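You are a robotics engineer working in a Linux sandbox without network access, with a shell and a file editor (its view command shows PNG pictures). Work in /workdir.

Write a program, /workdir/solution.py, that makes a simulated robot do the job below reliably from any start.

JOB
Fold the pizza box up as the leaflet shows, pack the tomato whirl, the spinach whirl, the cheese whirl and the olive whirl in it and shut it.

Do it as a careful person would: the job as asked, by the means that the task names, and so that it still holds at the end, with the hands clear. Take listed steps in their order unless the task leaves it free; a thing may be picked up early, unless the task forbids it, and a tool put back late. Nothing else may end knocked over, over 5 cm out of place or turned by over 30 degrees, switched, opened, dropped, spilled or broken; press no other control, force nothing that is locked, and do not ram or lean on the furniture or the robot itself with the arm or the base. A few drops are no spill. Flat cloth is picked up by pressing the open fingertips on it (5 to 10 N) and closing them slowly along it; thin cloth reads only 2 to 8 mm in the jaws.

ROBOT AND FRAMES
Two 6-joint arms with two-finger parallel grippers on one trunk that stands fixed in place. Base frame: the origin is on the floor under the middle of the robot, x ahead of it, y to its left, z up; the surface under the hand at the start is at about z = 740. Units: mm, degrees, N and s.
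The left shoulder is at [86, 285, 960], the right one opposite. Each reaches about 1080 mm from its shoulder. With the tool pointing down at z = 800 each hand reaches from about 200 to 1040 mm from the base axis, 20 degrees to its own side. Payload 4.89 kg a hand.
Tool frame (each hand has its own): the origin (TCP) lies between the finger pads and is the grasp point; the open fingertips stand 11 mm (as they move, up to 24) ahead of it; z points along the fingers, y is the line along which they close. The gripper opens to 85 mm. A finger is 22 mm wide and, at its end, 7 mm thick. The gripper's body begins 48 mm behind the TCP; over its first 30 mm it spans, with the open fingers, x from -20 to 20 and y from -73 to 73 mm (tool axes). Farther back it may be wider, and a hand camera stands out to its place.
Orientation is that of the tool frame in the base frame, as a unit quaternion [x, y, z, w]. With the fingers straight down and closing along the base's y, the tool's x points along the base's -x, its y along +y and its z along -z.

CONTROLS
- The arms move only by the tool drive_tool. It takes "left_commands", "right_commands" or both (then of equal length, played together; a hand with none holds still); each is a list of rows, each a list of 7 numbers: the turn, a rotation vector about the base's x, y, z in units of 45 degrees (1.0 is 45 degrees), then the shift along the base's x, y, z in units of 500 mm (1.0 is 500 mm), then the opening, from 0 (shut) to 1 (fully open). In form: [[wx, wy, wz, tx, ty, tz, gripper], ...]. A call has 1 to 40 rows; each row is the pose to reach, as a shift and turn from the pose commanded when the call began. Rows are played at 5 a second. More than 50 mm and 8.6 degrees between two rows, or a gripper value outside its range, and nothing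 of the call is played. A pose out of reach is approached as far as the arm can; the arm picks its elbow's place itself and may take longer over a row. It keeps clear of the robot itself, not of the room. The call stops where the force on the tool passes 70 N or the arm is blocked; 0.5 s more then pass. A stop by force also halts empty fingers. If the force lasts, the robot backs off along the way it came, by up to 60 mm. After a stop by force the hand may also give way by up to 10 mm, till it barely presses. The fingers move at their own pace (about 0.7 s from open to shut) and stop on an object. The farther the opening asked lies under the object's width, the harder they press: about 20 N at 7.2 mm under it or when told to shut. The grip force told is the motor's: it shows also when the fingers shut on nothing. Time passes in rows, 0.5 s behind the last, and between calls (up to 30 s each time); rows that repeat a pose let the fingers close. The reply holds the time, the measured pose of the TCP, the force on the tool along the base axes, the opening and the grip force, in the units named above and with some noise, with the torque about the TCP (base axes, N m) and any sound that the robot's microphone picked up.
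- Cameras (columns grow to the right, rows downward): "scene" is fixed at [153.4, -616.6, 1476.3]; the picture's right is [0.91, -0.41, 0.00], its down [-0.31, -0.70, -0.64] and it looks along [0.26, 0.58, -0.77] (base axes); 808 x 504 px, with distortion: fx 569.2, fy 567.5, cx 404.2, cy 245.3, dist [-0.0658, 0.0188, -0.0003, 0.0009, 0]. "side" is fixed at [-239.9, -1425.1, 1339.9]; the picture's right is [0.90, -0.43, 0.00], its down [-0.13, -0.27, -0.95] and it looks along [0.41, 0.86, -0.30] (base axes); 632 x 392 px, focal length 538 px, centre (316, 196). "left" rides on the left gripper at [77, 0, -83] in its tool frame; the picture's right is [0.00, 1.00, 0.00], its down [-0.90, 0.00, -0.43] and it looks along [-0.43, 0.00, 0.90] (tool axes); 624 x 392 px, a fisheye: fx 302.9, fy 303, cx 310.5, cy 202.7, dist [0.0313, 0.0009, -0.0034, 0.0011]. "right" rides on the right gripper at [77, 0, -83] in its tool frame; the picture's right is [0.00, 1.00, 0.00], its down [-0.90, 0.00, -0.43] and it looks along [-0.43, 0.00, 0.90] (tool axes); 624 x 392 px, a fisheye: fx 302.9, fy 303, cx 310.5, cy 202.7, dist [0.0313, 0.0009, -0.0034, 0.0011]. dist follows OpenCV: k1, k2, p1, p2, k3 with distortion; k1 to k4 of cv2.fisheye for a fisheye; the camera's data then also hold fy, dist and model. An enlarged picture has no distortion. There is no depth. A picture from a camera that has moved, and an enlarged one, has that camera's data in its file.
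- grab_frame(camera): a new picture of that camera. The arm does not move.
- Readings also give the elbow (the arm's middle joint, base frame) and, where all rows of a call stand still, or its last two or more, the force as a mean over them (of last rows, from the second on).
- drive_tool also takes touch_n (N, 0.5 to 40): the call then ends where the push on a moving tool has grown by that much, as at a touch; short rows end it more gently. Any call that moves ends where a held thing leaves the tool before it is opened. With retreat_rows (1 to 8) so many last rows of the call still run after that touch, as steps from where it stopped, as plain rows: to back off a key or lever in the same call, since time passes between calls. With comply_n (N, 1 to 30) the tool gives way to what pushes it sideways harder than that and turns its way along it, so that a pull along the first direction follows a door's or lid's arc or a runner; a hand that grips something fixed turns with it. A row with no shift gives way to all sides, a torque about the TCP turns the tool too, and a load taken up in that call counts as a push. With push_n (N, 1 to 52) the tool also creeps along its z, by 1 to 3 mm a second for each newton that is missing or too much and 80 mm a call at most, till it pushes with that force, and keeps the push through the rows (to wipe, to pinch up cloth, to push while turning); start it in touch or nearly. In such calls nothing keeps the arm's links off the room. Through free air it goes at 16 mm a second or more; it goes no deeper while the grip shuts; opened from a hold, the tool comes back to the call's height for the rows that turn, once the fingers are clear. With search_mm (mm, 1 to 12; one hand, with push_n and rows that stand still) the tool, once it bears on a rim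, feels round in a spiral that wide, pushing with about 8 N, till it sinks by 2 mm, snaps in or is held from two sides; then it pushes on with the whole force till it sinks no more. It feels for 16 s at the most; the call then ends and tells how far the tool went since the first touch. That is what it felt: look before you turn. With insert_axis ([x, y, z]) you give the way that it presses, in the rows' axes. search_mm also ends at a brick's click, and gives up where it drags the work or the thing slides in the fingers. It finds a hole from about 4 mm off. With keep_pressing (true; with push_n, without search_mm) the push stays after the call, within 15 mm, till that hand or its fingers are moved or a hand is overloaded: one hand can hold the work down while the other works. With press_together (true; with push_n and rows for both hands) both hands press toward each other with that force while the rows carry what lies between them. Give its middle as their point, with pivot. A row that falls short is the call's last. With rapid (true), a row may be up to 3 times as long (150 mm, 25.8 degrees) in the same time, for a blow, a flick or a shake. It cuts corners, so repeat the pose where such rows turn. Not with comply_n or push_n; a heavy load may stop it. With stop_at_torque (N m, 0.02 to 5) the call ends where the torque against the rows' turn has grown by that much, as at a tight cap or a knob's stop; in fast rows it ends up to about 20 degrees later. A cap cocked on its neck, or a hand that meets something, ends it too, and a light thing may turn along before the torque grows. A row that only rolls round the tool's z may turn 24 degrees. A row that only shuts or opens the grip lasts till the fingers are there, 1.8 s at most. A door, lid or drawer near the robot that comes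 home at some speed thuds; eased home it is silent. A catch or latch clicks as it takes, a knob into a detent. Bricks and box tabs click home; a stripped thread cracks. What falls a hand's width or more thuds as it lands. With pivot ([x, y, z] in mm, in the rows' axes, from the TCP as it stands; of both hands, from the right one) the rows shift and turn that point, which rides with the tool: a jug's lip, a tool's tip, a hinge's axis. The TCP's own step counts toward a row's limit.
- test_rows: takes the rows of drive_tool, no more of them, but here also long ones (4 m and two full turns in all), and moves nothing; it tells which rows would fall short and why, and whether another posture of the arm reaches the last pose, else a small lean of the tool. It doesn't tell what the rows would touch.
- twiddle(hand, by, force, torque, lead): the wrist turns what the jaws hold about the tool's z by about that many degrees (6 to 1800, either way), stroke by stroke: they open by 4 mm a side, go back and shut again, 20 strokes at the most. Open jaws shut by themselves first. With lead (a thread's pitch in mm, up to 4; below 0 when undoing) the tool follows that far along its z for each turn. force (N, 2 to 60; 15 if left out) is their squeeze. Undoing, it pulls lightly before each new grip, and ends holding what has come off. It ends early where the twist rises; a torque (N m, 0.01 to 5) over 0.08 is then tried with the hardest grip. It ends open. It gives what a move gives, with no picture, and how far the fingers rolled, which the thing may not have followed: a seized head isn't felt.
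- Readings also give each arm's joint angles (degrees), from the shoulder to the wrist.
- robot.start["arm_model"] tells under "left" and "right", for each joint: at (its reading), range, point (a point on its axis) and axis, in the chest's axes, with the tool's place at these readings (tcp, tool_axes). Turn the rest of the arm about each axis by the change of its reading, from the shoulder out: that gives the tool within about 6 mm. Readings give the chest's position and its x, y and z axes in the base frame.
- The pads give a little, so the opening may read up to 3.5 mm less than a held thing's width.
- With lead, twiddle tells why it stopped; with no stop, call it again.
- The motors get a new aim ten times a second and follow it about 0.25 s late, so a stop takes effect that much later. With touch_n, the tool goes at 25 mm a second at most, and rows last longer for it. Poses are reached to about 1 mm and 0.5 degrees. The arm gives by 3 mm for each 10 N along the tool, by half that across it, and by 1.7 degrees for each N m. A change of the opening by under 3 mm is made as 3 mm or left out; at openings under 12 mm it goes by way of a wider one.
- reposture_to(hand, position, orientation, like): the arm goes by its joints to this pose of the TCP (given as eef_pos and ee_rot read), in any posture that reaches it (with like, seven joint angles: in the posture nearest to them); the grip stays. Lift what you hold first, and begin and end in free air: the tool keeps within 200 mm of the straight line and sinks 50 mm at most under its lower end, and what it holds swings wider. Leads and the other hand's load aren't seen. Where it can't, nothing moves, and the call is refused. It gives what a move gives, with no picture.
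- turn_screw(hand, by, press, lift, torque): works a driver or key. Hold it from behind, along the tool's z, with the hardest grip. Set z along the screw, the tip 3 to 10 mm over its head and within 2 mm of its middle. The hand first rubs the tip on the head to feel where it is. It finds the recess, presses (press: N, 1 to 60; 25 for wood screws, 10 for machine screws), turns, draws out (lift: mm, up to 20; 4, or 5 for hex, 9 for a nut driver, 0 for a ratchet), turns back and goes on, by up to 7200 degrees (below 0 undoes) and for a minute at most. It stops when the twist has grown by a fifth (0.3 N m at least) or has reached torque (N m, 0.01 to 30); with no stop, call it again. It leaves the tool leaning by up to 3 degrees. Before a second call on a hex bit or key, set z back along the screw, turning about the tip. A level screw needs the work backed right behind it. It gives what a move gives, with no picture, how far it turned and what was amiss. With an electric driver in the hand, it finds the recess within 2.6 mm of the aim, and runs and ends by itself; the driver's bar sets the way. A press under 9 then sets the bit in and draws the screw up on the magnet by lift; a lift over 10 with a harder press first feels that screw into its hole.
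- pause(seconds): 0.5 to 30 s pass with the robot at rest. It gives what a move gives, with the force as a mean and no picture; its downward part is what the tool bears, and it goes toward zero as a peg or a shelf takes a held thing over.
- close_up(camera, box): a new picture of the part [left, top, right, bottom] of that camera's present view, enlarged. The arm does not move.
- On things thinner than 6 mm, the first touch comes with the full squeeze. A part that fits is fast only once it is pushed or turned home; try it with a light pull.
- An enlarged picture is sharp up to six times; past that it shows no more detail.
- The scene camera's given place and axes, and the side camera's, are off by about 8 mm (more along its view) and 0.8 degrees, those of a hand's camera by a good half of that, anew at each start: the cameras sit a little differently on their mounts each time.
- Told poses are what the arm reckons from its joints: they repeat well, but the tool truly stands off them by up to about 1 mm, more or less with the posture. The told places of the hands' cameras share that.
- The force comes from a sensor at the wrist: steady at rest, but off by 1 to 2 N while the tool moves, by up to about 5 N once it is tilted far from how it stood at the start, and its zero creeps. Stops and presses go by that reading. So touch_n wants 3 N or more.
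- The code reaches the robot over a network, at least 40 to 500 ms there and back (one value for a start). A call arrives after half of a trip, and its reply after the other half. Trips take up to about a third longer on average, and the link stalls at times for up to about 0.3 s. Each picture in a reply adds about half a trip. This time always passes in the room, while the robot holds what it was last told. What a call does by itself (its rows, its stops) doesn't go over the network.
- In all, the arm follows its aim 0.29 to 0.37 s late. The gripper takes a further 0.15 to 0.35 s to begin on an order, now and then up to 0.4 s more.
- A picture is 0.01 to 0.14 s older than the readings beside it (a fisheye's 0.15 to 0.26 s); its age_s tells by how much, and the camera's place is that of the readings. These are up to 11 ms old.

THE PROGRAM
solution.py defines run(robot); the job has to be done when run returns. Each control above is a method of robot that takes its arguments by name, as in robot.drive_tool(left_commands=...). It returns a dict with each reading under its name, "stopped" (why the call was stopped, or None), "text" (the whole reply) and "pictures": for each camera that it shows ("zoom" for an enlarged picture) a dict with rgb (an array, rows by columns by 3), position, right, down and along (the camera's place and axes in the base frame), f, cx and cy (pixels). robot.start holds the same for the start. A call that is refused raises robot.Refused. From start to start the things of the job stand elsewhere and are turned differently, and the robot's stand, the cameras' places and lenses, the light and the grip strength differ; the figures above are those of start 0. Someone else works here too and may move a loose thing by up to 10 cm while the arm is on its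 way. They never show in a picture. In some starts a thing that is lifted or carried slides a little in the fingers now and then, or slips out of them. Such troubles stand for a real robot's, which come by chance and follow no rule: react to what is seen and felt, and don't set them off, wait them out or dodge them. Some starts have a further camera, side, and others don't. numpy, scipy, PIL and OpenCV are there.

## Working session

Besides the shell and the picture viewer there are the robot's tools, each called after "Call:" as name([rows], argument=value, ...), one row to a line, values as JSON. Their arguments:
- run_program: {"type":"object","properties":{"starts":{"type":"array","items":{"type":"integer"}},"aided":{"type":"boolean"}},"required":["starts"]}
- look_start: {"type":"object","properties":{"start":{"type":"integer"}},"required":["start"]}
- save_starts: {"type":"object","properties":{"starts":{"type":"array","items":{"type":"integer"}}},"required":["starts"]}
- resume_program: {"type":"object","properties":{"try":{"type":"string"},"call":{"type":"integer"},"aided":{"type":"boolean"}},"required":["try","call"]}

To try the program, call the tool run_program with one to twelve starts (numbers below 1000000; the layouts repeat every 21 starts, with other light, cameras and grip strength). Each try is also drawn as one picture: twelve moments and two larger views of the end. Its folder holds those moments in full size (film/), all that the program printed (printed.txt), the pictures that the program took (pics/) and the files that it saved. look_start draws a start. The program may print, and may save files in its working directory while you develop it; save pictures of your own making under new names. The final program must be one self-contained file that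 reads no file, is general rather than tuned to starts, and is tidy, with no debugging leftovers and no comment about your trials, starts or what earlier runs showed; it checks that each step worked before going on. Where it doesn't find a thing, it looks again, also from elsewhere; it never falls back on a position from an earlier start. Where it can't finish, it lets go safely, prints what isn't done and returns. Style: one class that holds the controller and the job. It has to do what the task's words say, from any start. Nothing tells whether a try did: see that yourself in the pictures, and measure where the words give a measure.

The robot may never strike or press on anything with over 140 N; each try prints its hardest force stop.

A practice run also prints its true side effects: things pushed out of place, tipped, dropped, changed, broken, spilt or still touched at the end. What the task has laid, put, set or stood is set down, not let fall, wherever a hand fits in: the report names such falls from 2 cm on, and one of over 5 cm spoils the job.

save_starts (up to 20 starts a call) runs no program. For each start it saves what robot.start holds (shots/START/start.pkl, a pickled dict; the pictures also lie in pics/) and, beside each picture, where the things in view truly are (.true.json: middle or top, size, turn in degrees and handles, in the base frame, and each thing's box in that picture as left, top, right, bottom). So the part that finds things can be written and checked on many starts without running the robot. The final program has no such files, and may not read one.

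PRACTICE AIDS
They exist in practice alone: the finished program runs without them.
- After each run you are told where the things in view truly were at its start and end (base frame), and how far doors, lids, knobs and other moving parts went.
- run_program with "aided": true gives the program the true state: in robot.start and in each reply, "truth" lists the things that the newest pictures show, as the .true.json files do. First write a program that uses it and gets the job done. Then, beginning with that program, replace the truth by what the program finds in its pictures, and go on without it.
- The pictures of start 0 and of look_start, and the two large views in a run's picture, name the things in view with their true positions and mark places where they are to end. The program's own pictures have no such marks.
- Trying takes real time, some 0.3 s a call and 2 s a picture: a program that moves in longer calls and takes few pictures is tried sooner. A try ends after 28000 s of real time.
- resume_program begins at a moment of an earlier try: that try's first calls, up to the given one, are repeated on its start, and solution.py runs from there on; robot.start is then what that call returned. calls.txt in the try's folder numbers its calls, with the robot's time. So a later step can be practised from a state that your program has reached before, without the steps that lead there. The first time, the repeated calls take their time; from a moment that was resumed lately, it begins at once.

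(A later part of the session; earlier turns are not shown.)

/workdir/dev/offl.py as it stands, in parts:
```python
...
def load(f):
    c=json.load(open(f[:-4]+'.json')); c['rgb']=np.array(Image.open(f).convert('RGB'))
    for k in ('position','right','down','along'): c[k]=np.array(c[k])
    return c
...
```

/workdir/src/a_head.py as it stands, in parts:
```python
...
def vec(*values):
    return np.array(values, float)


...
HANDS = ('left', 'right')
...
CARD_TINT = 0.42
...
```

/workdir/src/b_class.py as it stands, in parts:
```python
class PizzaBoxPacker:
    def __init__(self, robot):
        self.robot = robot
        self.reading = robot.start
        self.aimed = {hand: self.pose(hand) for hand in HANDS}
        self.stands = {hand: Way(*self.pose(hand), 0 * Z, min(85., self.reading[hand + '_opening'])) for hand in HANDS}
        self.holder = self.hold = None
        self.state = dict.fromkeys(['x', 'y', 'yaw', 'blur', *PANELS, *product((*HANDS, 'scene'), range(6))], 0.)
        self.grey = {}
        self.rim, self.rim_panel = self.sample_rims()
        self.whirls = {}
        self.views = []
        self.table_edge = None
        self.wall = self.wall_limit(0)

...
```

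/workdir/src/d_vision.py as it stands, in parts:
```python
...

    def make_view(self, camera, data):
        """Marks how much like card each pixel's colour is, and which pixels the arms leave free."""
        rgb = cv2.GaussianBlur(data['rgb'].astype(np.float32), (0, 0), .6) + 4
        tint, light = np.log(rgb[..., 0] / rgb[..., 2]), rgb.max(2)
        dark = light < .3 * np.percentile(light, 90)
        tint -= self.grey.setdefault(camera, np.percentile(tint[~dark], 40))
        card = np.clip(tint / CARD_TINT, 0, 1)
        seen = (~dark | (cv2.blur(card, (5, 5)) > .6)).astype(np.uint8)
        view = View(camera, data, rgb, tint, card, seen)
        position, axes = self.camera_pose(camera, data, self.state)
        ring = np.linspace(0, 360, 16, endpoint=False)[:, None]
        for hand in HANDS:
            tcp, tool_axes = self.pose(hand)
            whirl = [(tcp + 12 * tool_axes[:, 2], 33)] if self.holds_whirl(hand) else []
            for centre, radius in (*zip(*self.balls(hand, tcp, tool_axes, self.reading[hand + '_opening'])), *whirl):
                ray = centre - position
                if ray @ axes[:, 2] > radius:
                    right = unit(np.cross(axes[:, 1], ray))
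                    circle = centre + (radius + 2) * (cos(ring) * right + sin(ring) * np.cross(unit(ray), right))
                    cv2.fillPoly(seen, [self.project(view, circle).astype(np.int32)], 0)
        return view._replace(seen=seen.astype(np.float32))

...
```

```bash
cd /workdir && cat src/e_steps.py
```

```text
    # ---------------------------------------------------------------- the plans for the folds

    @staticmethod
    def hold_at(hand, x, y, swing):
        """The pose in which a hand holds the blank down, leaning to its own end and swung toward the robot."""
        return Way(vec(x, y, 2.2), turn(Z, END[hand] * swing) @ tool(90 * END[hand], 0, 20 * END[hand]), HEEL,
                   force=HOLDING_FORCE, step=8)

    @staticmethod
    def take_edge(hand, push, squeeze):
        """Moves that feel how high the card lies and then, just clear of the table, feel for its edge."""
        beside, on_card = raised(push(out=8), .8, 8), raised(push(out=-62), CARD - TIP_CLEARANCE, 3)._replace(force=5 * Z)
        feel = [Move(**{hand: [raised(on_card, 100), raised(on_card, 8), on_card]}, feels=True)] if beside.point[2] < 2 else []
        over = [raised(on_card, 10)] if feel else [raised(beside, 100)]
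        return feel + [Move(**{hand: [*over, raised(beside, 12), beside, raised(push(out=2), .6, 4), push(step=2),
                                      push(squeeze=squeeze, step=2.5)]}, feels=True, leeway=.6 * squeeze)]

    def plan_fold(self, name, edges, top, pause, angles, hand, lean, swing):
        """Lifts a panel by friction on its edge, then bends it over far enough to stay up once it has sprung back."""
        panel, holder, (edge, held_at) = PANELS[name], OTHER[hand], edges[hand]
        axes = tool(180, -lean) if panel.outward[1] else tool(90 * END[hand], 0, lean * END[hand])
        at = leading(axes, -panel.outward - Z)
        bending = CREASE_TORQUE / (edge @ panel.outward - panel.crease)
        start, rest = angles[name] - 4 if angles[name] > 9 else 0, .6 * top - (2 if pause > 4 else 10)

        def push(angle=start, out=0, squeeze=0, bend=0, step=40):
            point, turned = on_panel(name, edge + out * panel.outward + TIP_CLEARANCE * Z, {name: angle})
            return Way(point, axes, at, force=turned @ (squeeze * panel.outward - bend * bending * Z), step=step)

        lift = [push(angle, 0, 18 - angle / 25, min(1, (angle - start) / 22)) for angle in np.arange(start + 5, 81, 5)]
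        over = [push(angle, -6.5, bend=.75) for angle in np.arange(top, 85, -7)[::-1]]
        back = [push(angle, -6.5) for angle in (*np.linspace(top, rest + 8, 5), rest + 4, rest, rest - 4)]
        away = push(rest - 20, 5)
        return Plan(holder, self.hold_at(holder, 0, held_at, swing), [
            *self.take_edge(hand, push, 18), Move(**{hand: lift + over}, pause=pause),
            Move(**{hand: [*back, away, raised(away, 80)]})])

    def plan_ear(self, flank, hand, top, angles, lean, swing):
        """Sweeps an ear round its upright crease into the box."""
        name, holder = f"{flank} {'front' if hand == 'left' else 'back'} ear", OTHER[hand]
        axes = tool(90 * END[hand], -lean)

        def push(angle):
            height = np.interp(angle, (60, 100), (18, 2))
            point, turned = on_panel(name, vec(FLANKS[flank] * (SIDE + height), END[hand] * (EAR + 38), 0),
                                     {**angles, name: angle})
            inward = turned @ Z
            return Way(point - inward * ((FINGER_CORNERS - TIP) @ axes.T @ inward).max(), axes)

        return Plan(holder, self.hold_at(holder, 0, 62 * END[holder], swing), [
            Move(**{hand: [raised(push(-25), 80), *map(push, [-25, -12, *np.linspace(0, top, 11)])]}, pause=5),
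            Move(**{hand: [*map(push, np.linspace(top, 62, 6)), raised(push(62), 90)]})])

    def plan_wall(self, name, hand, width, radius, held_at, angles, flank, lean, swing):
        """Stands the front or the back wall up by friction on a side edge of what hangs on it, and eases it back."""
        holder, end, outward = OTHER[hand], END[hand], FLANKS[flank] * X
        axes = tool(180, 0, end * lean)
        at = leading(axes, -outward - Z)
        start = angles[name] - 3 if angles[name] > 8 else 0

        def push(angle=start, out=0, squeeze=0, bend=0, step=40):
            point, turned = on_panel(name, (width + out) * outward + (FRONT + radius) * end * Y + TIP_CLEARANCE * Z, {name: angle})
            return Way(point, axes, at, force=turned @ (squeeze * outward - bend * CREASE_TORQUE / radius * Z), step=step)

        yielding = radius ** 2 / 4900
        up = [push(angle, -yielding * np.sqrt((angle - start) / 92), 11, min(1, (angle - start) / 25))
              for angle in np.arange(92, start, -4)[::-1]]
        down = [push(angle, -yielding, 11, angle / 40 - 1.4) for angle in range(85, 54, -6)]
        return Plan(holder, self.hold_at(holder, 0, held_at, swing), [
            *self.take_edge(hand, push, 11), Move(**{hand: up}, leeway=8),
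            Move(**{hand: [*down, push(55, 10), raised(push(55, 10), 80)]})])

    def plan_roll(self, angles, flank, swing):
        """Bends the inner wall over the ears, then pinches it against the front wall till its tabs are in the slots."""
        side = FLANKS[flank]
        over, inside = tool(90, 11 * side), tool(-90, -13 * side, -22)
        sole = leading(over, -Y - Z) + 8 * X

        def bend(y, z, force=0 * Z, step=40):
            return Way(vec(43 * side, y, z), over, sole, force=force, step=step)

        def arc(angle):
            return 93 - 54.5 * sin(angle), 49 + 54.5 * cos(angle) + 1.5 * sin(angle)

        def back_up(y, z, force=0 * Z, tilt=35, step=40):
            return Way(vec(-43 * side, y, z), tool(90, 0, tilt), force=force, step=step)

        def inner(y, z, force=0 * Z, step=40):
            return Way(vec(-43 * side, y, z), inside, TOE, force=force, step=step)

        def tuck(force, *folds):
            point, turned = on_panel('inner wall', vec(0, 174.4, 0), dict(zip(('front wall', 'wall top', 'inner wall'), folds)))
            return inner(*point[1:], -force * turned @ Z, 6)

        def pinch(*stages, leeway):
            pushes = [tuck(*stage) for stage in stages]
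            return Move([back_up(88 + 48 * cos(stage[1]), 50.5, 4 * Z - push.force[1] * (Y + .7 * Z))
                         for stage, push in zip(stages, pushes)], pushes, leeway=leeway)

        def stand_up(angle, rise=0):
            point, turned = on_panel('front wall', vec(-43 * side, FRONT + 38 + rise, 0), {'front wall': angle})
            return Way(point, tool(90, 0, 35), TOE, force=-4 * (angle > angles['front wall']) * turned @ Z, step=8)

        bent = min(85, angles['wall top'] + angles['inner wall'])
        hold, home = self.hold_at('right', 0, -62, swing), (90, 90, 90)
        take_over = [raised(hold, 68), inner(0, 105)]
        if bent < 25:
            y, z = arc(35)
            bending = [
                Move(left=[bend(182, 120), bend(182, 48), bend(y + 33, z - 2, step=15), bend(y + 4, z, 3 * (Y + Z), 8),
                           bend(y - 11, z, 3 * Y + 5 * Z, 6), *(bend(*arc(a), vec(0, -2, 4.5 / sin(a)), 6) for a in range(35, 86, 10))]),
                Move(right=[*take_over, inner(55, 80), inner(55, 61, 4 * Z, 6)], leeway=15),
                Move(left=[bend(40, 72), bend(100, 78), back_up(106, 72), back_up(99, 57), back_up(95, 52, 2 * Y + 3 * Z, step=4)])]
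        else:
            beside = stand_up(30)._replace(point=vec(-43 * side, 160, 22), step=40)
            bending = [
                Move(left=[raised(beside, 100), beside, *map(stand_up, range(32, 89, 8)), stand_up(90, 18),
                           back_up(92, 53.5, 3 * Y + 10 * Z, step=3)]),
                Move(right=[*take_over, inner(arc(bent)[0] + 10, 105), *(inner(*arc(a) + vec(10, 10), step=8) for a in (bent, 85)),
                            inner(55, 61, 4 * Z, 6)], leeway=15)]
        return Plan('right', hold, [
            *bending,
            pinch((8, 83, 60, 55), (11, 84, 57, 72), leeway=18),
            pinch((12, 86, 57, 85), (13, 88, 60, 94), (15, 90, 75, 92), (17, *home), leeway=25),
            Move(left=[back_up(88, 50.5, vec(0, 16, force), tilt, 2) for tilt, force in ((22, 26), (12, 34))], right=[tuck(19, *home)]),
            Move(left=[back_up(88, 50.5, 32 * Z, 12)], right=[tuck(0, *home), inner(50, 20, step=10), inner(20, 40)]),
            Move(left=[back_up(88, 51, 36 * Z, 0)]),
            Move(left=[back_up(88, 70, tilt=0), back_up(120, 150, tilt=0)], right=[inner(20, 60), inner(-60, 150)])])

    def plan_lid_down(self, angles, lean, swing):
        """Lays the lid back on the table, where its wings and its flap can be creased."""
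        def press(angle, force=0, step=20):
            point, _ = on_panel('lid', vec(0, -LID - 100, CARD), {'back wall': angle})
            return Way(point, tool(-90, -lean), leading(tool(-90, -lean), -Y - Z), force=force * Z, step=step)

        start = angles['back wall'] + angles['lid'] + 8
        return Plan('left', self.hold_at('left', 0, -62, swing), [
            Move(right=[raised(press(start), 70), *map(press, np.linspace(start, 6, 8)), press(0, 20, 6)], pause=6),
            Move(right=[press(5), press(10), press(15), press(25), raised(press(25), 80)])])

    def plan_lid_up(self, angles, flank, swing):
        """Takes the lid by a wing, stands the back wall up and sets the lid's crease a little."""
        side, name = FLANKS[flank], flank + ' wing'

        def pinch(back, lid, wing=75, grip=0, out=0):
            point, _ = on_panel(name, vec(side * (WING + 22 + out), -LID - 70, CARD / 2), {'back wall': back, 'lid': lid, name: wing})
            tilt = back + lid
            axes = turn(X, -tilt) @ turn(Y, side * (90 - wing)) @ turn(X, tilt) @ tool(-90, 0, np.interp(tilt, (0, 90), (-15, 35)))
            return Way(point, axes, 14 * Z, grip, step=40 if out else 15)

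        start, rest = (angles['back wall'], angles['lid'], 60), (42, 12, 60)
        hold = Way(vec(-25 * side, 50, 2.2), turn(Z, swing) @ tool(90, -10 * side, 25), HEEL, force=HOLDING_FORCE, step=8)
        return Plan('left', hold, [
            Move(right=[pinch(*start, 45, out) for out in (80, 25, 0)]),
            Move(right=[pinch(*start, grip) for grip in (20, 0, 0, 0, 0)]),
            Move(right=[pinch(back, 0) for back in np.linspace(start[0], 90, 9)], pause=5),
            Move(right=[pinch(88, 10), pinch(75, 22), pinch(60, 28), pinch(*rest[:2]), pinch(*rest)]),
            Move(right=[*(pinch(*rest, grip) for grip in (20, 45, 45, 45)), pinch(*rest, 45, 45), pinch(*rest, 45, 80)])])

    def plan_whirl(self, name, angles, hand, azimuth, lean, turned):
        """Takes a whirl between the fingers, softly, and brings it over a free corner of the box."""
        source = self.in_box_frame(self.whirls[name]) + (22 + 11 * sin(lean)) * Z
        gaps = length(SPOTS[:, None] - self.other_whirls(name)).min(1)
        spot = SPOTS[np.argmax(np.minimum(gaps, 55))]

        def pick(back, grip, step=40):
            axes = turn(Z, azimuth) @ tool(0, lean)
            return Way(source - back * axes[:, 2], axes, 10 * Z, grip, step=step)

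        held = pick(0, SOFT_GRIP)
        put = Way(spot + 78 * Z, turn(Z, 180 - END[hand] * turned) @ tool(0, max(0, lean - 20)), 10 * Z, SOFT_GRIP, step=30)
        return Plan(None, None, [
            Move(**{hand: [pick(90, 72), pick(40, 72)]}), Move(**{hand: [pick(0, 72, 5)]}, touch=5), Move(**{hand: [held] * 6}),
            Move(**{hand: [raised(held, 12, 6), raised(held, 56, 30)]}), Move(**{hand: [put]})])

    def plan_drag(self, angles, across, left_swing, right_swing):
        """Both hands press on the blank, far apart, so that it slides with them."""
        presses = {'left': self.hold_at('left', -30, 110, left_swing), 'right': self.hold_at('right', across, -250, right_swing)}
        return Plan(None, None, [Move(**{
            hand: [raised(way, 90), raised(way, 12), way._replace(point=way.point + .6 * Z, force=15 * Z, step=4)]
            for hand, way in presses.items()})])

    def plan_tuck(self, angles, far, lean, splay):
        """Both hands squeeze the wings in and carry the lid forward till the wings are between the sides."""
        def squeeze(back, lid, x, force=0, step=15):
            ways = {}
            for hand in HANDS:
                sign = 1 if hand == far else -1
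                point, _ = on_panel('lid', vec(sign * x, -LID - 125, CARD / 2 + 17), {'back wall': back, 'lid': lid})
                ways[hand] = Way(point, tool(180, 15 if hand == far else -splay, lean * END[hand]), TIP + 11 * sign * X,
                                 force=sign * force * X, step=step)
            return ways

        def both(*poses, touch=None):
            return Move(**{hand: [pose[hand] for pose in poses] for hand in HANDS}, touch=touch)

        def above(pose):
            return {hand: raised(way, 70) for hand, way in pose.items()}

        start = vec(angles['back wall'], angles['lid'])
        return Plan(None, None, [
            both(above(squeeze(*start, 118)), squeeze(*start, 118, step=30)),
            both(squeeze(*start, 102, step=8), squeeze(*start, 75, 6, 4)),
            both(*(squeeze(*(start + (vec(88, 42) - start) * t), 75, 6, 8) for t in np.linspace(.125, 1, 8)), touch=18),
            both(*(squeeze(88, lid, 75, 6, 6) for lid in (50, 57, 64, 70)), touch=18),
            both(squeeze(88, 70, 95, step=5), above(squeeze(88, 70, 110)))])

    def plan_shut(self, angles, lean):
        """One hand is a shoehorn on the front wall while the other presses the lid down."""
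        def horn(y, z, force=0, step=40):
            return Way(vec(0, y, z), tool(90, -lean, 20), TOE, force=force * Z, step=step)

        def press(lid, force=0):
            point, _ = on_panel('lid', vec(0, -LID - 100, 0), {'back wall': 90, 'lid': lid})
            return Way(point + 11 * abs(sin(72 - lid)) * Z, tool(-90, 0, -18), force=force * Z, step=8)

        start = min(angles['lid'], 70) - 10
        return Plan(None, None, [
            Move(left=[horn(130, 170), horn(110, 75), horn(75, 62), horn(75, 55.7, 10, 3)],
                 right=[raised(press(start), 60), raised(press(start), 60), raised(press(start), 10)]),
            Move(right=[press(lid, 3) for lid in (*np.linspace(start, 75, 5), 79, 82)], touch=20),
            Move(left=[horn(75, 57, step=3), horn(95, 60, step=8), horn(130, 130)]),
            Move(right=[press(86, 5), press(90, 5), press(91, 12)], pause=6, touch=30),
            Move(right=[raised(press(90), 10, 8), raised(press(90), 100)])])

    def folding_steps(self):
        """The leaflet's steps up to the open box."""
        leans, swings = (0, 15, 30), (0, 30, 60)
        steps = [Step(f'{flank} side', partial(self.plan_fold, f'{flank} side', {hand: (sign * 129.8 * X, -62 * END[hand]) for hand in HANDS}, 151, 6),
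                      dict(hand=HANDS[::sign], lean=leans, swing=swings), {f'{flank} side': 86}, {f'{flank} side': (76, 100)})
                 for flank, sign in FLANKS.items()]
        steps += [Step(f'{flank} {end} ear', partial(self.plan_ear, flank, hand, top), dict(lean=(0, 10, 20), swing=swings),
                       {f'{flank} {end} ear': rest}, {f'{flank} {end} ear': (60, 120)})
                  for end, hand, top, rest in (('back', 'right', 152, 91), ('front', 'left', 138, 82)) for flank in FLANKS]
        steps += [Step('front wall', partial(self.plan_wall, 'front wall', 'left', 77, 85, 36),
                       dict(flank=['near', 'far'], lean=leans, swing=swings), {'front wall': 50}, {'front wall': (35, 95)}),
                  Step('inner wall', self.plan_roll, dict(flank=FLANKS, swing=swings),
                       {'front wall': 90, 'wall top': 90, 'inner wall': 90, 'far side': 89, 'near side': 89}, {'front wall': (82, 98)}),
                  Step('back wall', partial(self.plan_wall, 'back wall', 'right', 116.7, 140, -62),
                       dict(flank=['near', 'far'], lean=leans, swing=swings), {'back wall': 42}, {'back wall': (30, 95)}),
                  Step('lid laid back', self.plan_lid_down, dict(lean=leans, swing=swings), {'back wall': 12}, {'back wall': (-5, 25)})]
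        steps += [Step(f'{flank} wing', partial(self.plan_fold, f'{flank} wing', {'right': (vec(sign * 116.7, -238, 0), -170), 'left': (vec(sign * 116.7, -205, 0), -272)}, 98, .5),
                       dict(hand=HANDS[::-1], lean=leans, swing=swings), {f'{flank} wing': 52}, {f'{flank} wing': (40, 70)})
                  for flank, sign in FLANKS.items()]
        steps += [Step('flap', partial(self.plan_fold, 'flap', {'right': (-337 * Y, -170)}, 153, 6), dict(hand=['right'], lean=leans, swing=swings),
                       {'flap': 88}, {'flap': (78, 105)}),
                  Step('lid', self.plan_lid_up, dict(flank=['near', 'far'], swing=swings), {'back wall': 40, 'lid': 6},
                       {'back wall': (28, 90)})]
        return steps

    def closing_steps(self):
        return [Step('wings in', self.plan_tuck, dict(far=HANDS[::-1], lean=(12, 24, 36, 46), splay=(15, 0)),
                     {'back wall': 90, 'lid': 57, 'far wing': 87, 'near wing': 87}, {'back wall': (80, 100), 'lid': (45, 80)}),
                Step('lid shut', self.plan_shut, dict(lean=(0, 10, 20)), {'lid': 91}, {'lid': (86, 98)})]
```

```bash
cd /workdir && cat src/f_job.py src/z_dev.py res.sh
```

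```text
    # ---------------------------------------------------------------- looking about

    def measure(self, views, changed=()):
        """Fits the box's place and its bent panels to the pictures, and says whether they show it so."""
        for name in changed:
            self.search(views, **{name: [self.state[name], *range(0, 110, 8)]})
        bent = {name: 10 if name in changed else 3 for name in PANELS if self.state[name] or name in changed}
        return self.fit(views, {'x': 4, 'y': 4, 'yaw': 2, **bent}) > .7

    def locate(self, **expected):
        """Looks at the box, and for it if need be. Says whether it was where it had been."""
        before, place = dict(self.state), self.place()
        for attempt in range(4):
            if attempt:
                self.travel(**{hand: self.box_lookout(hand, above=120 + 30 * attempt, swivel=40 * (attempt - 2)) for hand in HANDS})
            views = self.look()
            for moved, angles in product((False, True), [expected, {}] if expected else [{}]):
                self.state = {**before, **angles}
                if moved:
                    self.find_box(views, (120, 120, 30), 40)
                if self.measure(views, expected):
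                    return not attempt and length(self.place() - place) < 8
        self.state = before
        raise Trouble('the box is not to be seen as it should be')

    def survey(self):
        """Finds the blank, learns how the hand cameras sit on their mounts, and finds the table's edge."""
        first = [self.make_view(camera, data) for camera, data in self.robot.start['pictures'].items() if camera != 'side']
        for swivels in ((-60, 60, 0), (-40, 70, 15), (-70, 40, -15)):
            self.state.update(x=650., y=-100., yaw=0.)
            self.find_box(first, (300, 420, 60), 60)
            views = []
            for swivel, above in zip(swivels, (170, 130, 90)):
                self.travel(**{hand: self.box_lookout(hand, above=above, swivel=END[hand] * swivel) for hand in HANDS})
                views += self.look()
            self.find_box(views, (20, 20, 6), 20)
            mounts = {(hand, i): 5 if i < 3 else .7 for hand in HANDS for i in range(6)}
            support = self.fit(views, {'x': 15, 'y': 15, 'yaw': 5, **mounts})
            self.table_edge = self.find_table_edge(views, self.box_frame()[1], np.arange(-70, 71, 1.))
            if support > .85 and self.table_edge:
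                self.wall = self.wall_limit(self.table_edge[0])
                return views
            first = views[-2:] + self.look(['scene'])
        raise Trouble('the blank or the table is not to be seen')

    def look_over(self, place, swivel=0):
        """Takes the nearer hand, its fingers open, over a place on the table and the other one out of its way."""
        hand = min(HANDS, key=lambda hand: length(ARM_BASE[hand] - place) + length(self.pose(hand)[0] - place) / 2 - 60 * END[hand])
        self.travel(**{hand: self.lookout(hand, place, 150, swivel)._replace(grip=85), OTHER[hand]: self.parked(OTHER[hand])})
        return hand

    def seek_whirls(self, names):
        """Looks where the whirls were last seen and then about the table, till the named ones are found."""
        heading, distance = self.table_edge
        inward, along, _ = turn(Z, heading).T
        beside = self.box_frame()[1] @ along
        places = [self.whirls[name] for name in names if name in self.whirls][:1]
        places += [(distance + depth) * inward + (beside + offset) * along + TABLE * Z
                   for depth, offset in ((220, 340), (120, 200), (300, 420), (100, 420), (250, 120), (100, 0), (220, -250))]
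        missing = set(names)
        for place, swivel in zip(places, cycle((0, 40, -40))):
            found = self.find_whirls(*self.look([self.look_over(place, swivel)]))
            self.whirls.update(found)
            missing -= set(found)
            if not missing:
                return
        raise Trouble(f'not to be seen: {", ".join(sorted(missing))} whirl')

    # ---------------------------------------------------------------- making room

    def best_place(self, steps):
        """The place for the blank from which all steps are best reached, clear of the whirls and the back of the table."""
        heading, distance = self.table_edge
        inward, along, _ = turn(Z, heading).T
        start = self.place()
        grid = np.array(list(product(np.arange(80, 126, 15), np.arange(-150, 151, 15), np.arange(-24, 25, 4))))
        centres = (distance + grid[:, :1]) * inward + (start[:2] @ along[:2] + grid[:, 1:2]) * along
        places = np.column_stack([centres[:, :2], heading + grid[:, 2]])
        cost = (120 - grid[:, 0]) / 10 + np.abs(grid[:, 1]) / 50 + np.abs(grid[:, 2]) / 4

        def outline(places, points):
            return self.placed({'box': (points, np.eye(3), 0)}, places)['box'][0]

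        cost += 5 * shortfall(distance + 265 - (outline(places, self.rim[::3]) @ inward).max(1), 10)
        cost += 5 * shortfall(outline(places, vec(-30, -170, 0)[None])[:, 0] @ inward - distance, 30)
        whirls = np.array(list(self.whirls.values()))
        for t, wanted in ((.3, 60), (.6, 70), (1, 95)):
            gap = self.gap(outline(start + t * (places - start), self.rim[::3]), np.zeros(1), whirls, 0)
            cost += 10 * shortfall(gap, wanted)
        total = cost
        for count, thorough in ((500, False), (30, True)):
            keep = np.argsort(total)[:count]
            places, cost, total, angles = places[keep], cost[keep], cost[keep], dict(FLAT)
            for step in steps:
                total = total + np.min([rating for _, rating in self.ratings(step, angles, places, 3, thorough)], 0)
                angles.update(step.leaves)
        return places[total.argmin()]

    def drag_to(self, goal):
        """Slides the flat blank to its working place."""
        step = Step('drag', self.plan_drag, dict(across=(-30, 10, 50), left_swing=(0, 30, 60), right_swing=(0, 30)))
        for _ in range(4):
            if (np.abs(goal - self.place()) < (10, 10, 2.5)).all():
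                return
            with self.guarded('sliding the blank'):
                down, = step.planner(self.state, **self.choose(step, np.linspace(self.place(), goal, 7))).moves
                self.approach(down)
                self.play(down)
                self.go(Move(*([self.in_base(ways[-1]._replace(step=12), place) for place in np.linspace(self.place(), goal, 7)]
                               for ways in (down.left, down.right))))
                self.state.update(zip(PLACE, goal))
            self.travel(**{hand: self.box_lookout(hand) for hand in HANDS})
            self.locate()

    def make_ready(self):
        """Finds the things of the job and the table's left end, and lays the blank where both arms reach it well."""
        views = self.survey()
        self.seek_whirls(SPIRALS)
        heading = self.table_edge[0]
        end = self.find_table_edge(views + self.views, np.mean(list(self.whirls.values()), 0), [heading - 90])
        self.wall = self.wall_limit(heading, -end[1] if end else 0)
        self.drag_to(self.best_place(self.folding_steps() + self.closing_steps()))

    # ---------------------------------------------------------------- folding

    @contextmanager
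    def guarded(self, what):
        """Where something goes wrong, says so and lifts the hands that are not holding the box, slowly at first."""
        try:
            yield
        except Trouble as trouble:
            print(f'{what}: {trouble}')
            with suppress(Trouble):
                self.go(Move(**{hand: [raised(self.stands[hand], 15, 8), raised(self.stands[hand], 70, 25)]
                                for hand in HANDS if hand != self.holder}))

    def approach(self, move, watch=None):
        """Takes the hands to where a move begins, and follows the box if it has been moved meanwhile."""
        for _ in range(3):
            goals = {hand: self.in_base(getattr(move, hand)[0]) for hand in HANDS if getattr(move, hand)}
            self.travel(**goals, **{hand: self.box_lookout(hand, watch) for hand in HANDS if watch and hand not in goals})
            if self.holder or self.locate():
                return
        raise Trouble('the box does not keep still')

    def take_hold(self, hand, hold):
        """Puts a hand down on the box to hold it, while the other one watches."""
        if hand == self.holder and np.allclose(hold.point, self.hold.point) and np.allclose(hold.axes, self.hold.axes):
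            return
        down = Move(**{hand: [raised(hold, 100), raised(hold, 55)]})
        self.approach(down, hold)
        self.play(down, Move(**{hand: [raised(hold, 12)]}, touch=8), Move(**{hand: [hold]}))
        self.holder, self.hold = hand, hold
        if not self.locate():
            self.holder = self.hold = None
            raise Trouble('the box has moved')

    def work(self, step):
        """Does a step, looks at the result, and does it again if need be."""
        for _ in range(4):
            with self.guarded(step.name):
                plan = partial(step.planner, **self.choose(step))
                holder, hold, _ = plan(self.state)
                if holder:
                    self.take_hold(holder, hold)
                self.approach(plan(self.state).moves[0])
                self.play(*plan(self.state).moves)
            self.travel(**{hand: self.box_lookout(hand, self.hold) for hand in HANDS if hand != self.holder})
            self.locate(**step.leaves)
            if all(low <= self.state[name] <= high for name, (low, high) in step.limits.items()):
                return
        raise Trouble('it does not stay as it should')

    # ---------------------------------------------------------------- packing

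    @staticmethod
    def parked(hand):
        return Way(PARKED[hand], tool(180))

    def other_whirls(self, name):
        return self.in_box_frame(np.array([place for other, place in self.whirls.items() if other != name]))

    def packed(self, name):
        """Whether a whirl lies in a corner of the box, where it leaves room for the others."""
        return self.inside(self.whirls[name]) and np.abs(self.in_box_frame(self.whirls[name]) - SPOTS.mean(0))[:2].min() > 24

    def grip_choices(self, name):
        """The hands and the directions from which a whirl can be taken without touching the others or the box."""
        rim = self.in_box_frame(self.rim_points(self.state)[1]) * vec(1, 1, .3)
        azimuths = np.array(sorted(range(100, 261, 20), key=lambda azimuth: abs(azimuth - 189)))
        fingers = self.in_box_frame(self.whirls[name]) + 43 * np.array([[turn(Z, a) @ (side * Y) for side in (1, -1)] for a in azimuths])
        room = np.minimum(self.gap(fingers, np.zeros(1), self.other_whirls(name), 27), self.gap(fingers, np.zeros(1), rim, 2))
        return dict(hand=HANDS, azimuth=azimuths[room >= min(17, room.max() - 2)], lean=range(0, 31, 5), turned=(45, -45))

    def set_down(self, hand):
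        """Lowers a held whirl till it lies, and lets it go."""
        tcp, axes = self.pose(hand)
        with suppress(Trouble):
            self.go(Move(**{hand: [Way(tcp * (X + Y) + (TABLE + 26) * Z, axes, 0 * Z, SOFT_GRIP, step=5)]}, touch=5))
        way = self.stands[hand]._replace(grip=60)
        self.go(Move(**{hand: [*[way] * 5, raised(way, 35, 15), raised(way, 90)]}))

    def carry(self, name):
        """Takes a whirl from where it lies to the box, looking before it grips and before it sets down."""
        choices = self.choose(Step(name, partial(self.plan_whirl, name), self.grip_choices(name)))
        hand, plan = choices['hand'], partial(self.plan_whirl, name, self.state, **choices)
        source, hover = self.whirls[name], self.in_base(getattr(plan().moves[0], hand)[0])
        self.travel(**{hand: hover, OTHER[hand]: self.parked(OTHER[hand])})
        found = self.find_whirls(*self.look([hand]), IN_BOX if self.inside(source) else ON_BOARD)
        self.whirls.update(found)
        if name not in found or length(found[name] - source) > 15:
            raise Trouble('it is not where it was')
        near, down, grip, lift, bring = plan().moves
        self.play(near, down, grip)
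        try:
            self.play(lift)
            if self.holds_whirl(hand):
                self.play(bring)
                if not self.locate():
                    self.approach(bring)
                self.play(bring)
            if not self.holds_whirl(hand):
                raise Trouble('it is not in the fingers')
        except Trouble:
            self.whirls[name] = self.pose(hand)[0] * (X + Y) + TABLE * Z
            if self.holds_whirl(hand):
                self.travel(**{hand: Way(source + 90 * Z, hover.axes, 0 * Z, SOFT_GRIP)})
                self.set_down(hand)
                self.whirls[name] = source
            raise
        self.set_down(hand)

    def pack(self, name):
        """Packs a whirl, and sees to it that those before it still lie as they should."""
        names = list(SPIRALS)[:list(SPIRALS).index(name) + 1]
        waiting = [name]
        for _ in range(7):
            with self.guarded(f'{waiting[0]} whirl'):
                self.carry(waiting[0])
            hand = self.look_over(self.box_frame()[1])
            self.locate()
            found = self.find_whirls(self.views[HANDS.index(hand)], IN_BOX)
            self.whirls.update(found)
            if set(names) - set(found):
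                self.seek_whirls([name for name in names if name not in found])
            waiting = [name for name in names if not self.packed(name)]
            if not waiting:
                return
        raise Trouble('it does not get into the box')

    # ---------------------------------------------------------------- the job

    def do_job(self):
        tasks = [('finding the blank', self.make_ready),
                 *((step.name, partial(self.work, step)) for step in self.folding_steps()),
                 *((f'{name} whirl', partial(self.pack, name)) for name in SPIRALS),
                 *((step.name, partial(self.work, step)) for step in self.closing_steps())]
        for index, (name, task) in enumerate(tasks):
            try:
                task()
            except (Trouble, self.robot.Refused) as trouble:
                print(f'{name}: {trouble}\nNot done: {", ".join(name for name, _ in tasks[index:])}.')
                break
        else:
            print('The box is folded, packed and shut.')
        with suppress(Trouble, self.robot.Refused):
            self.travel(**{hand: self.parked(hand) for hand in HANDS})


def run(robot):
    PizzaBoxPacker(robot).do_job()


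np.set_printoptions(precision=1, suppress=True, linewidth=250)
TRUE_NAMES = {n: 'pizza box ' + n.replace('far', 'left').replace('near', 'right').replace('wing', 'lid wing').replace('flap', 'lid flap') for n in PANELS}
SHORT = {n: ''.join(w[0] for w in n.split()) if ' ' in n else n[:3] for n in PANELS}
PIV = {'front wall': (0, 86.5), 'back wall': (0, -86.5), 'left side': (81.5, 0), 'right side': (-81.5, 0), 'pizza box': (0, 0)}


class Dev(PizzaBoxPacker):
    truth, verbose, calls, only = [], True, 0, None

    def call(self, control, **arguments):
        reply = super().call(control, **arguments)
        self.calls += 1
        if reply.get('truth'): self.truth = reply['truth']
        if control == 'grab_frame': self.seen_truth.update({t['name']: t for t in reply.get('truth') or []})
        odd = [l for l in reply['text'].split('\n') if l and not l.startswith(('left_', 'right_', 'time_s', 'chest', 'stops so')) and 'joints allow' not in l]
        if odd and control == 'drive_tool': print('   >>', ' '.join(odd)[:260])
        return reply

    def true_state(self, things):
        now = {t['name']: t for t in things}
        state = {n: now[k]['now'] for n, k in TRUE_NAMES.items() if k in now and 'now' in now[k]}
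        now = {k.replace('pizza box ', ''): t for k, t in now.items()}
        a, b = [q for n, q in PIV.items() if n in now], [now[n].get('pivot', now[n]['centre'])[:2] for n in PIV if n in now]
        if len(a) >= 3:
            a, b = np.array(a, float), np.array(b, float); am, bm = a.mean(0), b.mean(0)
            H = (a - am).T @ (b - bm); yaw = np.degrees(np.arctan2(H[0, 1] - H[1, 0], H[0, 0] + H[1, 1]))
            state['place'] = vec(*(bm - turn(Z, yaw)[:2, :2] @ am), yaw)
        return state

    def look(self, cameras=HANDS):
        self.seen_truth = {}
        views = super().look(cameras)
        self.pictures = getattr(self, 'pictures', []) + [(self.calls - len(views) + i + 1, v.camera) for i, v in enumerate(views)]
        self.save()
        return views

    def save(self):
        import pickle
        self.notes = getattr(self, 'notes', {})
        self.notes[self.calls] = dict(state=dict(self.state), truth=dict(self.seen_truth), reading={k: v for k, v in self.reading.items() if k.startswith(HANDS)},
                                      grey=dict(self.grey), whirls=dict(self.whirls), edge=self.table_edge, wall=self.wall, aimed=dict(self.aimed),
                                      stands={h: tuple(w) for h, w in self.stands.items()}, holder=self.holder, hold=self.hold and tuple(self.hold))
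        pickle.dump(self.notes, open('notes.pkl', 'wb'))

    def fit(self, views, leeway):
        result = super().fit(views, leeway)
        true = self.true_state(self.seen_truth.values())
        print(' fit#%d %.2f' % (self.calls, result), self.place(), 'err', self.place() - true['place'] if 'place' in true else '',
              ' '.join('%s=%.0f/%s' % (SHORT[n], self.state[n], '%.0f' % true[n] if n in true else '?') for n in PANELS
                       if abs(self.state[n]) > 1 or abs(true.get(n, 0)) > 1), 't%.0f' % self.reading['time_s'])
        self.save()
        return result

    def find_whirls(self, view, height=ON_BOARD):
        found = super().find_whirls(view, height)
        print(' whirls#%d' % self.calls, *('%s %s' % (n, (p - self.seen_truth[n + ' whirl']['centre'])[:2] if n + ' whirl' in self.seen_truth else p[:2]) for n, p in found.items()))
        return found

    playing = False

    def play(self, *moves):
        self.playing = True
        try:
            super().play(*moves)
        finally:
            self.playing = False

    def go(self, move):
        before = self.true_state(self.truth)
        try:
            super().go(move)
        finally:
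            if self.verbose and self.playing:
                axes, origin = self.box_frame(); out = []; true = self.true_state(self.truth)
                for hand in HANDS:
                    if getattr(move, hand):
                        way = getattr(move, hand)[-1]; p, R = self.pose(hand)
                        out += [hand[0], (p + R @ way.at - way.point) @ axes, self.force(hand) @ axes]
                        if way.grip or way.at[2] < 20: out += ['o%.1f g%.1f' % (self.reading[hand + '_opening'], self.reading[hand + '_grip_force'])]
                print('  #%d' % self.calls, *out, ' '.join('%s=%.0f' % (SHORT[n], true[n]) for n in PANELS if n in true and abs(true[n] - before.get(n, 0)) > 2),
                      self.place() - true['place'] if 'place' in true else '')

    def choose(self, step, places=None):
        choices = super().choose(step, places)
        print('STEP', step.name, '#%d' % self.calls, *('%s=%s' % kv for kv in choices.items()), 't%.0f' % self.reading['time_s'])
        return choices

    def best_place(self, steps):
        place = super().best_place(steps)
        print('edge', vec(*self.table_edge), 'wall %.0f' % self.wall[1], 'place', place, 'mounts', *(vec(*(self.state[h, i] for i in range(6))) for h in HANDS))
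        return place


def run(robot):
    Dev(robot).do_job()
#!/bin/bash
# ./res.sh RUN CALL extra.py : dev build that starts from the noted state of that call; extra.py defines go_on(job)
cd /workdir
python3 - "$1" "$2" > /tmp/state.py <<'PY'
import pickle, sys, base64
notes = pickle.load(open(f'runs/{sys.argv[1]}/notes.pkl', 'rb')); call = int(sys.argv[2])
assert call in notes, sorted(notes)
print(f'''
NOTE = {base64.b64encode(pickle.dumps(notes[call]))!r}
def run(robot):
    import pickle, base64
    n = pickle.loads(base64.b64decode(NOTE))
    class Shim:
        Refused = robot.Refused
        start = {{**n['reading'], 'time_s': 0}}
        def __getattr__(self, k): return getattr(robot, k)
    job = Dev(Shim()); job.calls = {call}
    job.state.update(n['state']); job.grey, job.whirls, job.table_edge, job.aimed = n['grey'], n['whirls'], n['edge'], n['aimed']
    job.stands = {{h: Way(*w) for h, w in n['stands'].items()}}; job.holder, job.hold = n['holder'], n['hold'] and Way(*n['hold'])
    job.wall = n.get('wall') or (turn(Z, n['edge'][0]) @ Y, 560 if abs(n['edge'][0]) < 9 else 700)
    job.truth = list(n['truth'].values()); job.seen_truth = {{}}
    job.steps = {{s.name: s for s in job.folding_steps() + job.closing_steps()}}
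    go_on(job)
''')
PY
./build.sh dev $3 /tmp/state.py
```

```bash
cd /workdir && cat dev/offl.py; for f in t19 t20 t21 t22; do echo "--- $f"; cat dev/$f.py; done; ls dev; ls runs | tail -30
```

```text
import json,glob,sys,pickle,time,os
from PIL import Image
src=''.join(open(f).read() for f in sorted(glob.glob('/workdir/src/[a-y]_*.py')))
exec(compile(src,'src','exec'))
np.set_printoptions(precision=1,suppress=True,linewidth=200)
class Fake:
    def __init__(s,start): s.start=start
def shot(s):
    st=pickle.load(open(f'/workdir/shots/{s}/start.pkl','rb')); return PizzaBoxPacker(Fake(st)),st
def truth(s):
    T={}
    for f in glob.glob(f'/workdir/shots/{s}/pics/*.true.json'):
        for t in json.load(open(f))['things']: T[t['name']]=t
    return T
def overlay(j,v,scale=1):
    im=cv2.resize(v.data['rgb'],None,fx=scale,fy=scale,interpolation=cv2.INTER_CUBIC).astype(np.float32)
    im=np.clip(im*(200/np.percentile(im,95)),0,255); s=cv2.resize(v.seen,None,fx=scale,fy=scale); im[...,2]+=60*(1-s); im=np.clip(im,0,255).astype(np.uint8)
    P=j.rim_points(j.state); u=j.project(v,P)
    for p in u[1]: cv2.circle(im,tuple(np.round(((p+.5)*scale-.5)).astype(int)),0,(255,255,255),-1)
    face,idx,n,t,ok=j.find_edges(v,P,4); q=u[face,idx]; m=t-dot(q,n)
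    for p,o,mm in zip(q,ok,m): cv2.circle(im,tuple(np.round(((p+.5)*scale-.5)).astype(int)),1,(0,255,0) if o and abs(mm)<2.5 else (255,0,0),-1)
    return im
def grid(ims,cols,out='/workdir/m.png'):
    h=max(i.shape[0] for i in ims); w=max(i.shape[1] for i in ims); W=np.zeros((h*((len(ims)+cols-1)//cols),w*cols,3),np.uint8)
    for k,i in enumerate(ims): W[k//cols*h:k//cols*h+i.shape[0],k%cols*w:k%cols*w+i.shape[1]]=i
    Image.fromarray(W).save(out)
def load(f):
    c=json.load(open(f[:-4]+'.json')); c['rgb']=np.array(Image.open(f).convert('RGB'))
    for k in ('position','right','down','along'): c[k]=np.array(c[k])
    return c
def at_pic(j,cam,c):
    "sets the reading of that hand from its camera's place"
    ax=np.array([c['right'],c['down'],c['along']]).T; M=np.array([[0,1,0],[-.903,0,-.43],[-.43,0,.903]]).T
    R=ax@M.T; p=c['position']-R@[77,0,-83]
    j.reading=dict(j.reading); j.reading[cam+'_eef_pos']=p; j.reading[cam+'_ee_rot']=Rotation.from_matrix(R).as_quat()
def noted(run):
    "yields (call, job, views, truth) for each look of a run"
    notes=pickle.load(open(f'/workdir/runs/{run}/notes.pkl','rb'))
    grabs=[int(l.split()[0]) for l in open(f'/workdir/runs/{run}/calls.txt') if 'grab_frame' in l]
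    pics=[f for f in sorted(glob.glob(f'/workdir/runs/{run}/pics/*.png')) if not os.path.basename(f).startswith('000')]
    pics.sort(key=lambda f:int(os.path.basename(f).split('_')[0]))
    by=dict(zip(grabs,pics))
    for call in sorted(notes):
        n=notes[call]; fs=[by[c] for c in (call-1,call) if c in by]
        if not fs: continue
        j=PizzaBoxPacker(Fake(n['reading'])); j.state.update(n['state']); j.grey=dict(n['grey']); j.whirls=dict(n['whirls']); j.table_edge=n['edge']
        j.holder,j.hold=n['holder'],n['hold'] and Way(*n['hold'])
        yield call,j,(lambda j=j,fs=fs:[j.make_view(f.split('_')[-1][:-4],load(f)) for f in fs]),n['truth']
--- t19
exec(open('/workdir/dev/offl.py').read())
for run in ('048_start18','048_start0','048_start7','046_start15','046_start5'):
    for call,j,views,T in noted(run):
        W={n:T[n+' whirl']['centre'] for n in SPIRALS if n+' whirl' in T}
        if not W or (call>16 and call<190) or call<10: continue
        v=views()[-1]
        if call<16:
            print('  end',j.find_table_edge([v],np.mean(list(W.values()),0)*(X+Y)+TABLE*Z,[j.table_edge[0]-90]))
        t=time.time(); a=j.find_whirls(v); b=j.find_whirls(v,IN_BOX); t=time.time()-t
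        f={**{n:p for n,p in a.items() if not j.inside(p)},**{n:p for n,p in b.items() if j.inside(p)}}
        if f or len(views())==1: print(run,call,*('%s%s %s'%(n[:3],'*'*int(j.inside(p)),(p-W[n])[:2] if n in W else p[:2]) for n,p in f.items()),'missing',*(n[:3] for n in W if n not in f))
--- t20
src0=open('/workdir/dev/offl.py').read().replace("exec(compile(src,","src=src.replace('''            if length(spiral) > .12''','''            LOG.append((centre,name,contrast.max(),length(spiral),np.median(length(detail[distance<17])),np.percentile(length(detail[distance<17]),30),np.median(self.sample(view.tint,middle)[distance<24]),slant[distance<1].max()))\\n            if length(spiral) > .12''');LOG=[]\nexec(compile(src,")
exec(src0)
for run in ('048_start18','048_start0','048_start7','046_start15','046_start5'):
    for call,j,views,T in noted(run):
        W={n:T[n+' whirl']['centre'] for n in SPIRALS if n+' whirl' in T}
        if not W or (call>16 and call<190) or call>245: continue
        for v in views():
            LOG.clear(); j.find_whirls(v)
            for c,name,*f in LOG:
                d={n:length((c-p)[:2]) for n,p in W.items()}; n=min(d,key=d.get)
                print('T' if d[n]<15 and n==name else 'W' if d[n]<15 else 'F',name[:3],int(j.inside(c)),*('%.2f'%x for x in f),run,call)
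--- t21
exec(open('/workdir/dev/offl.py').read())
rows=[];patches=[]
def add(j,v,T,tag):
    for n in SPIRALS:
        if n+' whirl' not in T: continue
        c=vec(*T[n+' whirl']['centre']); g=np.arange(-24,25)*1.5
        cam=j.camera_pose(v.camera,v.data,j.state)[0]; slant=length((c-cam)[:2])/(cam[2]-TABLE)
        if slant>1.3: continue
        P=c+g[:,None,None]*X+g[:,None]*Y+7*Z; u=j.project(v,P); r=np.hypot(g[:,None],g)
        if j.sample(v.seen,u)[r<24].mean()<.8: continue
        rgb=np.stack([j.sample(v.rgb[...,i],u,4.) for i in range(3)],-1); t=j.sample(v.tint,u)
        if (t[r<20]>.5).mean()<.8: continue
        L=np.log(v.rgb); ok=(v.seen>.9)&(np.abs(v.tint)<.06); gy=np.median(np.stack([L[...,0]-L[...,1],L[...,1]-L[...,2]],-1)[ok],0)
        rows.append(dict(grey=gy,name=n,rgb=rgb,t=t,tag=tag+v.camera[0],d=length(c-cam),slant=slant,inside=c[2]<758))
for s in sorted(map(int,os.listdir('/workdir/shots'))):
    j,st=shot(s); T=truth(s)
    for cam in HANDS: add(j,j.make_view(cam,st['pictures'][cam]),T,'s%d'%s)
for run in ('048_start18','048_start0','048_start7','046_start15','046_start5','046_start0','046_start7'):
    for call,j,views,T in noted(run):
        if (call>16 and call<190) or call>245 or call in (9,): continue
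        if any('whirl' in k for k in T):
            for v in views()[-1:] if call<10 else views(): add(j,v,T,run[2:3]+'_'+run[9:]+'#%d'%call)
pickle.dump(rows,open('/tmp/rows.pkl','wb')); print(len(rows))
ims=[]
for n in SPIRALS:
    R=[r for r in rows if r['name']==n][::2][:26]
    ims+=[cv2.resize(np.clip(r['rgb']*200/np.percentile(r['rgb'],90),0,255).astype(np.uint8),(70,70)) for r in R]+[np.zeros((70,70,3),np.uint8)]*(26-len(R))
grid(ims,26)
--- t22
exec(open('/workdir/dev/offl.py').read())
rows=pickle.load(open('/tmp/rows.pkl','rb')); g=np.arange(-24,25)*1.5; r=np.hypot(g[:,None],g)
im=np.full((700,1400,3),255,np.uint8); col=dict(tomato=(255,0,0),spinach=(0,160,0),cheese=(230,180,0),olive=(0,0,0))
F={n:[] for n in SPIRALS}
for w in rows:
    m=np.log(w['rgb'][r<16].mean(0)); f=vec(m[0]-m[1],m[1]-m[2])-w['grey']; F[w['name']].append(f)
    cv2.circle(im,(int(f[0]*900),700-int(f[1]*700)),4 if w['d']<330 else 2,col[w['name']],1 if w['inside'] else -1)
    L=np.log(w['rgb']); d=(L-cv2.GaussianBlur(L,(0,0),3))[r<17]
    cv2.circle(im,(700+int(f.sum()*500),700-int(np.median(length(d))*900)),4 if w['d']<330 else 2,col[w['name']],1 if w['inside'] else -1)
for n in F: print(n,len(F[n]),np.round(np.mean(F[n],0),2).tolist(),np.round(np.std(F[n],0),3).tolist())
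Image.fromarray(im).save('/workdir/m.png')
e1.py
e2.py
e3.py
e4.py
e5.py
e6.py
f1.py
f2.py
f3.py
g1.py
g2.py
g3.py
g4.py
g5.py
g6.py
h1.py
h2.py
h3.py
h4.py
h5.py
k1.py
k2.py
k3.py
k4.py
k5.py
k6.py
k7.py
lib0.py
lib1.py
lib2.py
mont.py
off.py
offl.py
t1.py
t10.py
t11.py
t12.py
t13.py
t14.py
t15.py
t16.py
t17.py
t18.py
t19.py
t2.py
t20.py
t21.py
t22.py
t3.py
t4.py
t5.py
t6.py
t7.py
t8.py
t9.py
vtest0.py
027_start5
028_start5
029_start5
030_start5
031_start5
032_start5
033_start5
034_start5
035_start5
036_start5
037_start5
038_start5
039_start5
040_start5
041_start15
041_start5
041_start7
042_start5
043_start5
044_start5
045_start5
046_start0
046_start15
046_start5
046_start7
047_start5
048_start0
048_start18
048_start7
049_start0
```

```bash
cd /workdir && python3 - <<'E'
import re
p='src/d_vision.py'; s=open(p).read()
old=s[s.index("        rgb = cv2.GaussianBlur(data['rgb']"):s.index("        card = np.clip(tint / CARD_TINT")]
new='''        rgb = cv2.GaussianBlur(data['rgb'].astype(np.float32), (0, 0), .6) + 4
        dark = rgb.max(2) < .3 * np.percentile(rgb.max(2), 90)
        rgb /= self.white.setdefault(camera, self.colour_cast(rgb[~dark]))
        tint = np.log(rgb[..., 0] / rgb[..., 2])
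'''
s=s.replace(old,new)
s=s.replace('''    def make_view(self, camera, data):''','''    @staticmethod
    def colour_cast(colours):
        """The colour in which a camera shows the grey table, which fills most of its first picture."""
        tint = np.log(colours[:, 0] / colours[:, 2])
        grey = colours[np.abs(tint - np.percentile(tint, 40)) < .04]
        return np.median(grey / grey[:, 1:2], 0)

    def make_view(self, camera, data):''')
open(p,'w').write(s)
p='src/b_class.py'; s=open(p).read(); s=s.replace("self.grey = {}","self.white = {}"); open(p,'w').write(s)
p='src/z_dev.py'; s=open(p).read(); s=s.replace("grey=dict(self.grey)","white=dict(self.white)"); open(p,'w').write(s)
p='res.sh'; s=open(p).read(); s=s.replace("job.grey, job.whirls, job.table_edge, job.aimed = n['grey'],","job.white, job.whirls, job.table_edge, job.aimed = n['white'],")
s=s.replace("print(f'''\nNOTE","""if 'white' not in notes[call]:
    exec(open('dev/offl.py').read()); notes[call]['white'] = first_white(sys.argv[1])
print(f'''\nNOTE"""); open(p,'w').write(s)
p='dev/offl.py'; s=open(p).read()
s=s.replace("j.grey=dict(n['grey']);","j.white=dict(n.get('white') or white);").replace("    by=dict(zip(grabs,pics))\n","    by=dict(zip(grabs,pics)); white=first_white(run)\n")
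s+='''def first_white(run):
    out={}
    for cam in (*HANDS,'scene'):
        f=f'/workdir/runs/{run}/pics/000_{cam}.png'
        if not os.path.exists(f): continue
        rgb=cv2.GaussianBlur(load(f)['rgb'].astype(np.float32),(0,0),.6)+4
        out[cam]=PizzaBoxPacker.colour_cast(rgb[rgb.max(2)>=.3*np.percentile(rgb.max(2),90)])
    return out
'''
open(p,'w').write(s)
p='dev/t21.py'; s=open(p).read()
s=s.replace("L=np.log(v.rgb); ok=(v.seen>.9)&(np.abs(v.tint)<.06); gy=np.median(np.stack([L[...,0]-L[...,1],L[...,1]-L[...,2]],-1)[ok],0)","gy=vec(0,0)")
open(p,'w').write(s)
E
ls runs/048_start7/pics | head -5; python3 dev/t21.py; python3 dev/t22.py
```

```text
000_left.json
000_left.png
000_right.json
000_right.png
000_scene.json
344
tomato 81 [0.43, 0.49] [0.025, 0.025]
spinach 83 [0.19, 0.56] [0.016, 0.023]
cheese 87 [0.25, 0.71] [0.013, 0.028]
olive 93 [0.27, 0.45] [0.013, 0.021]
```

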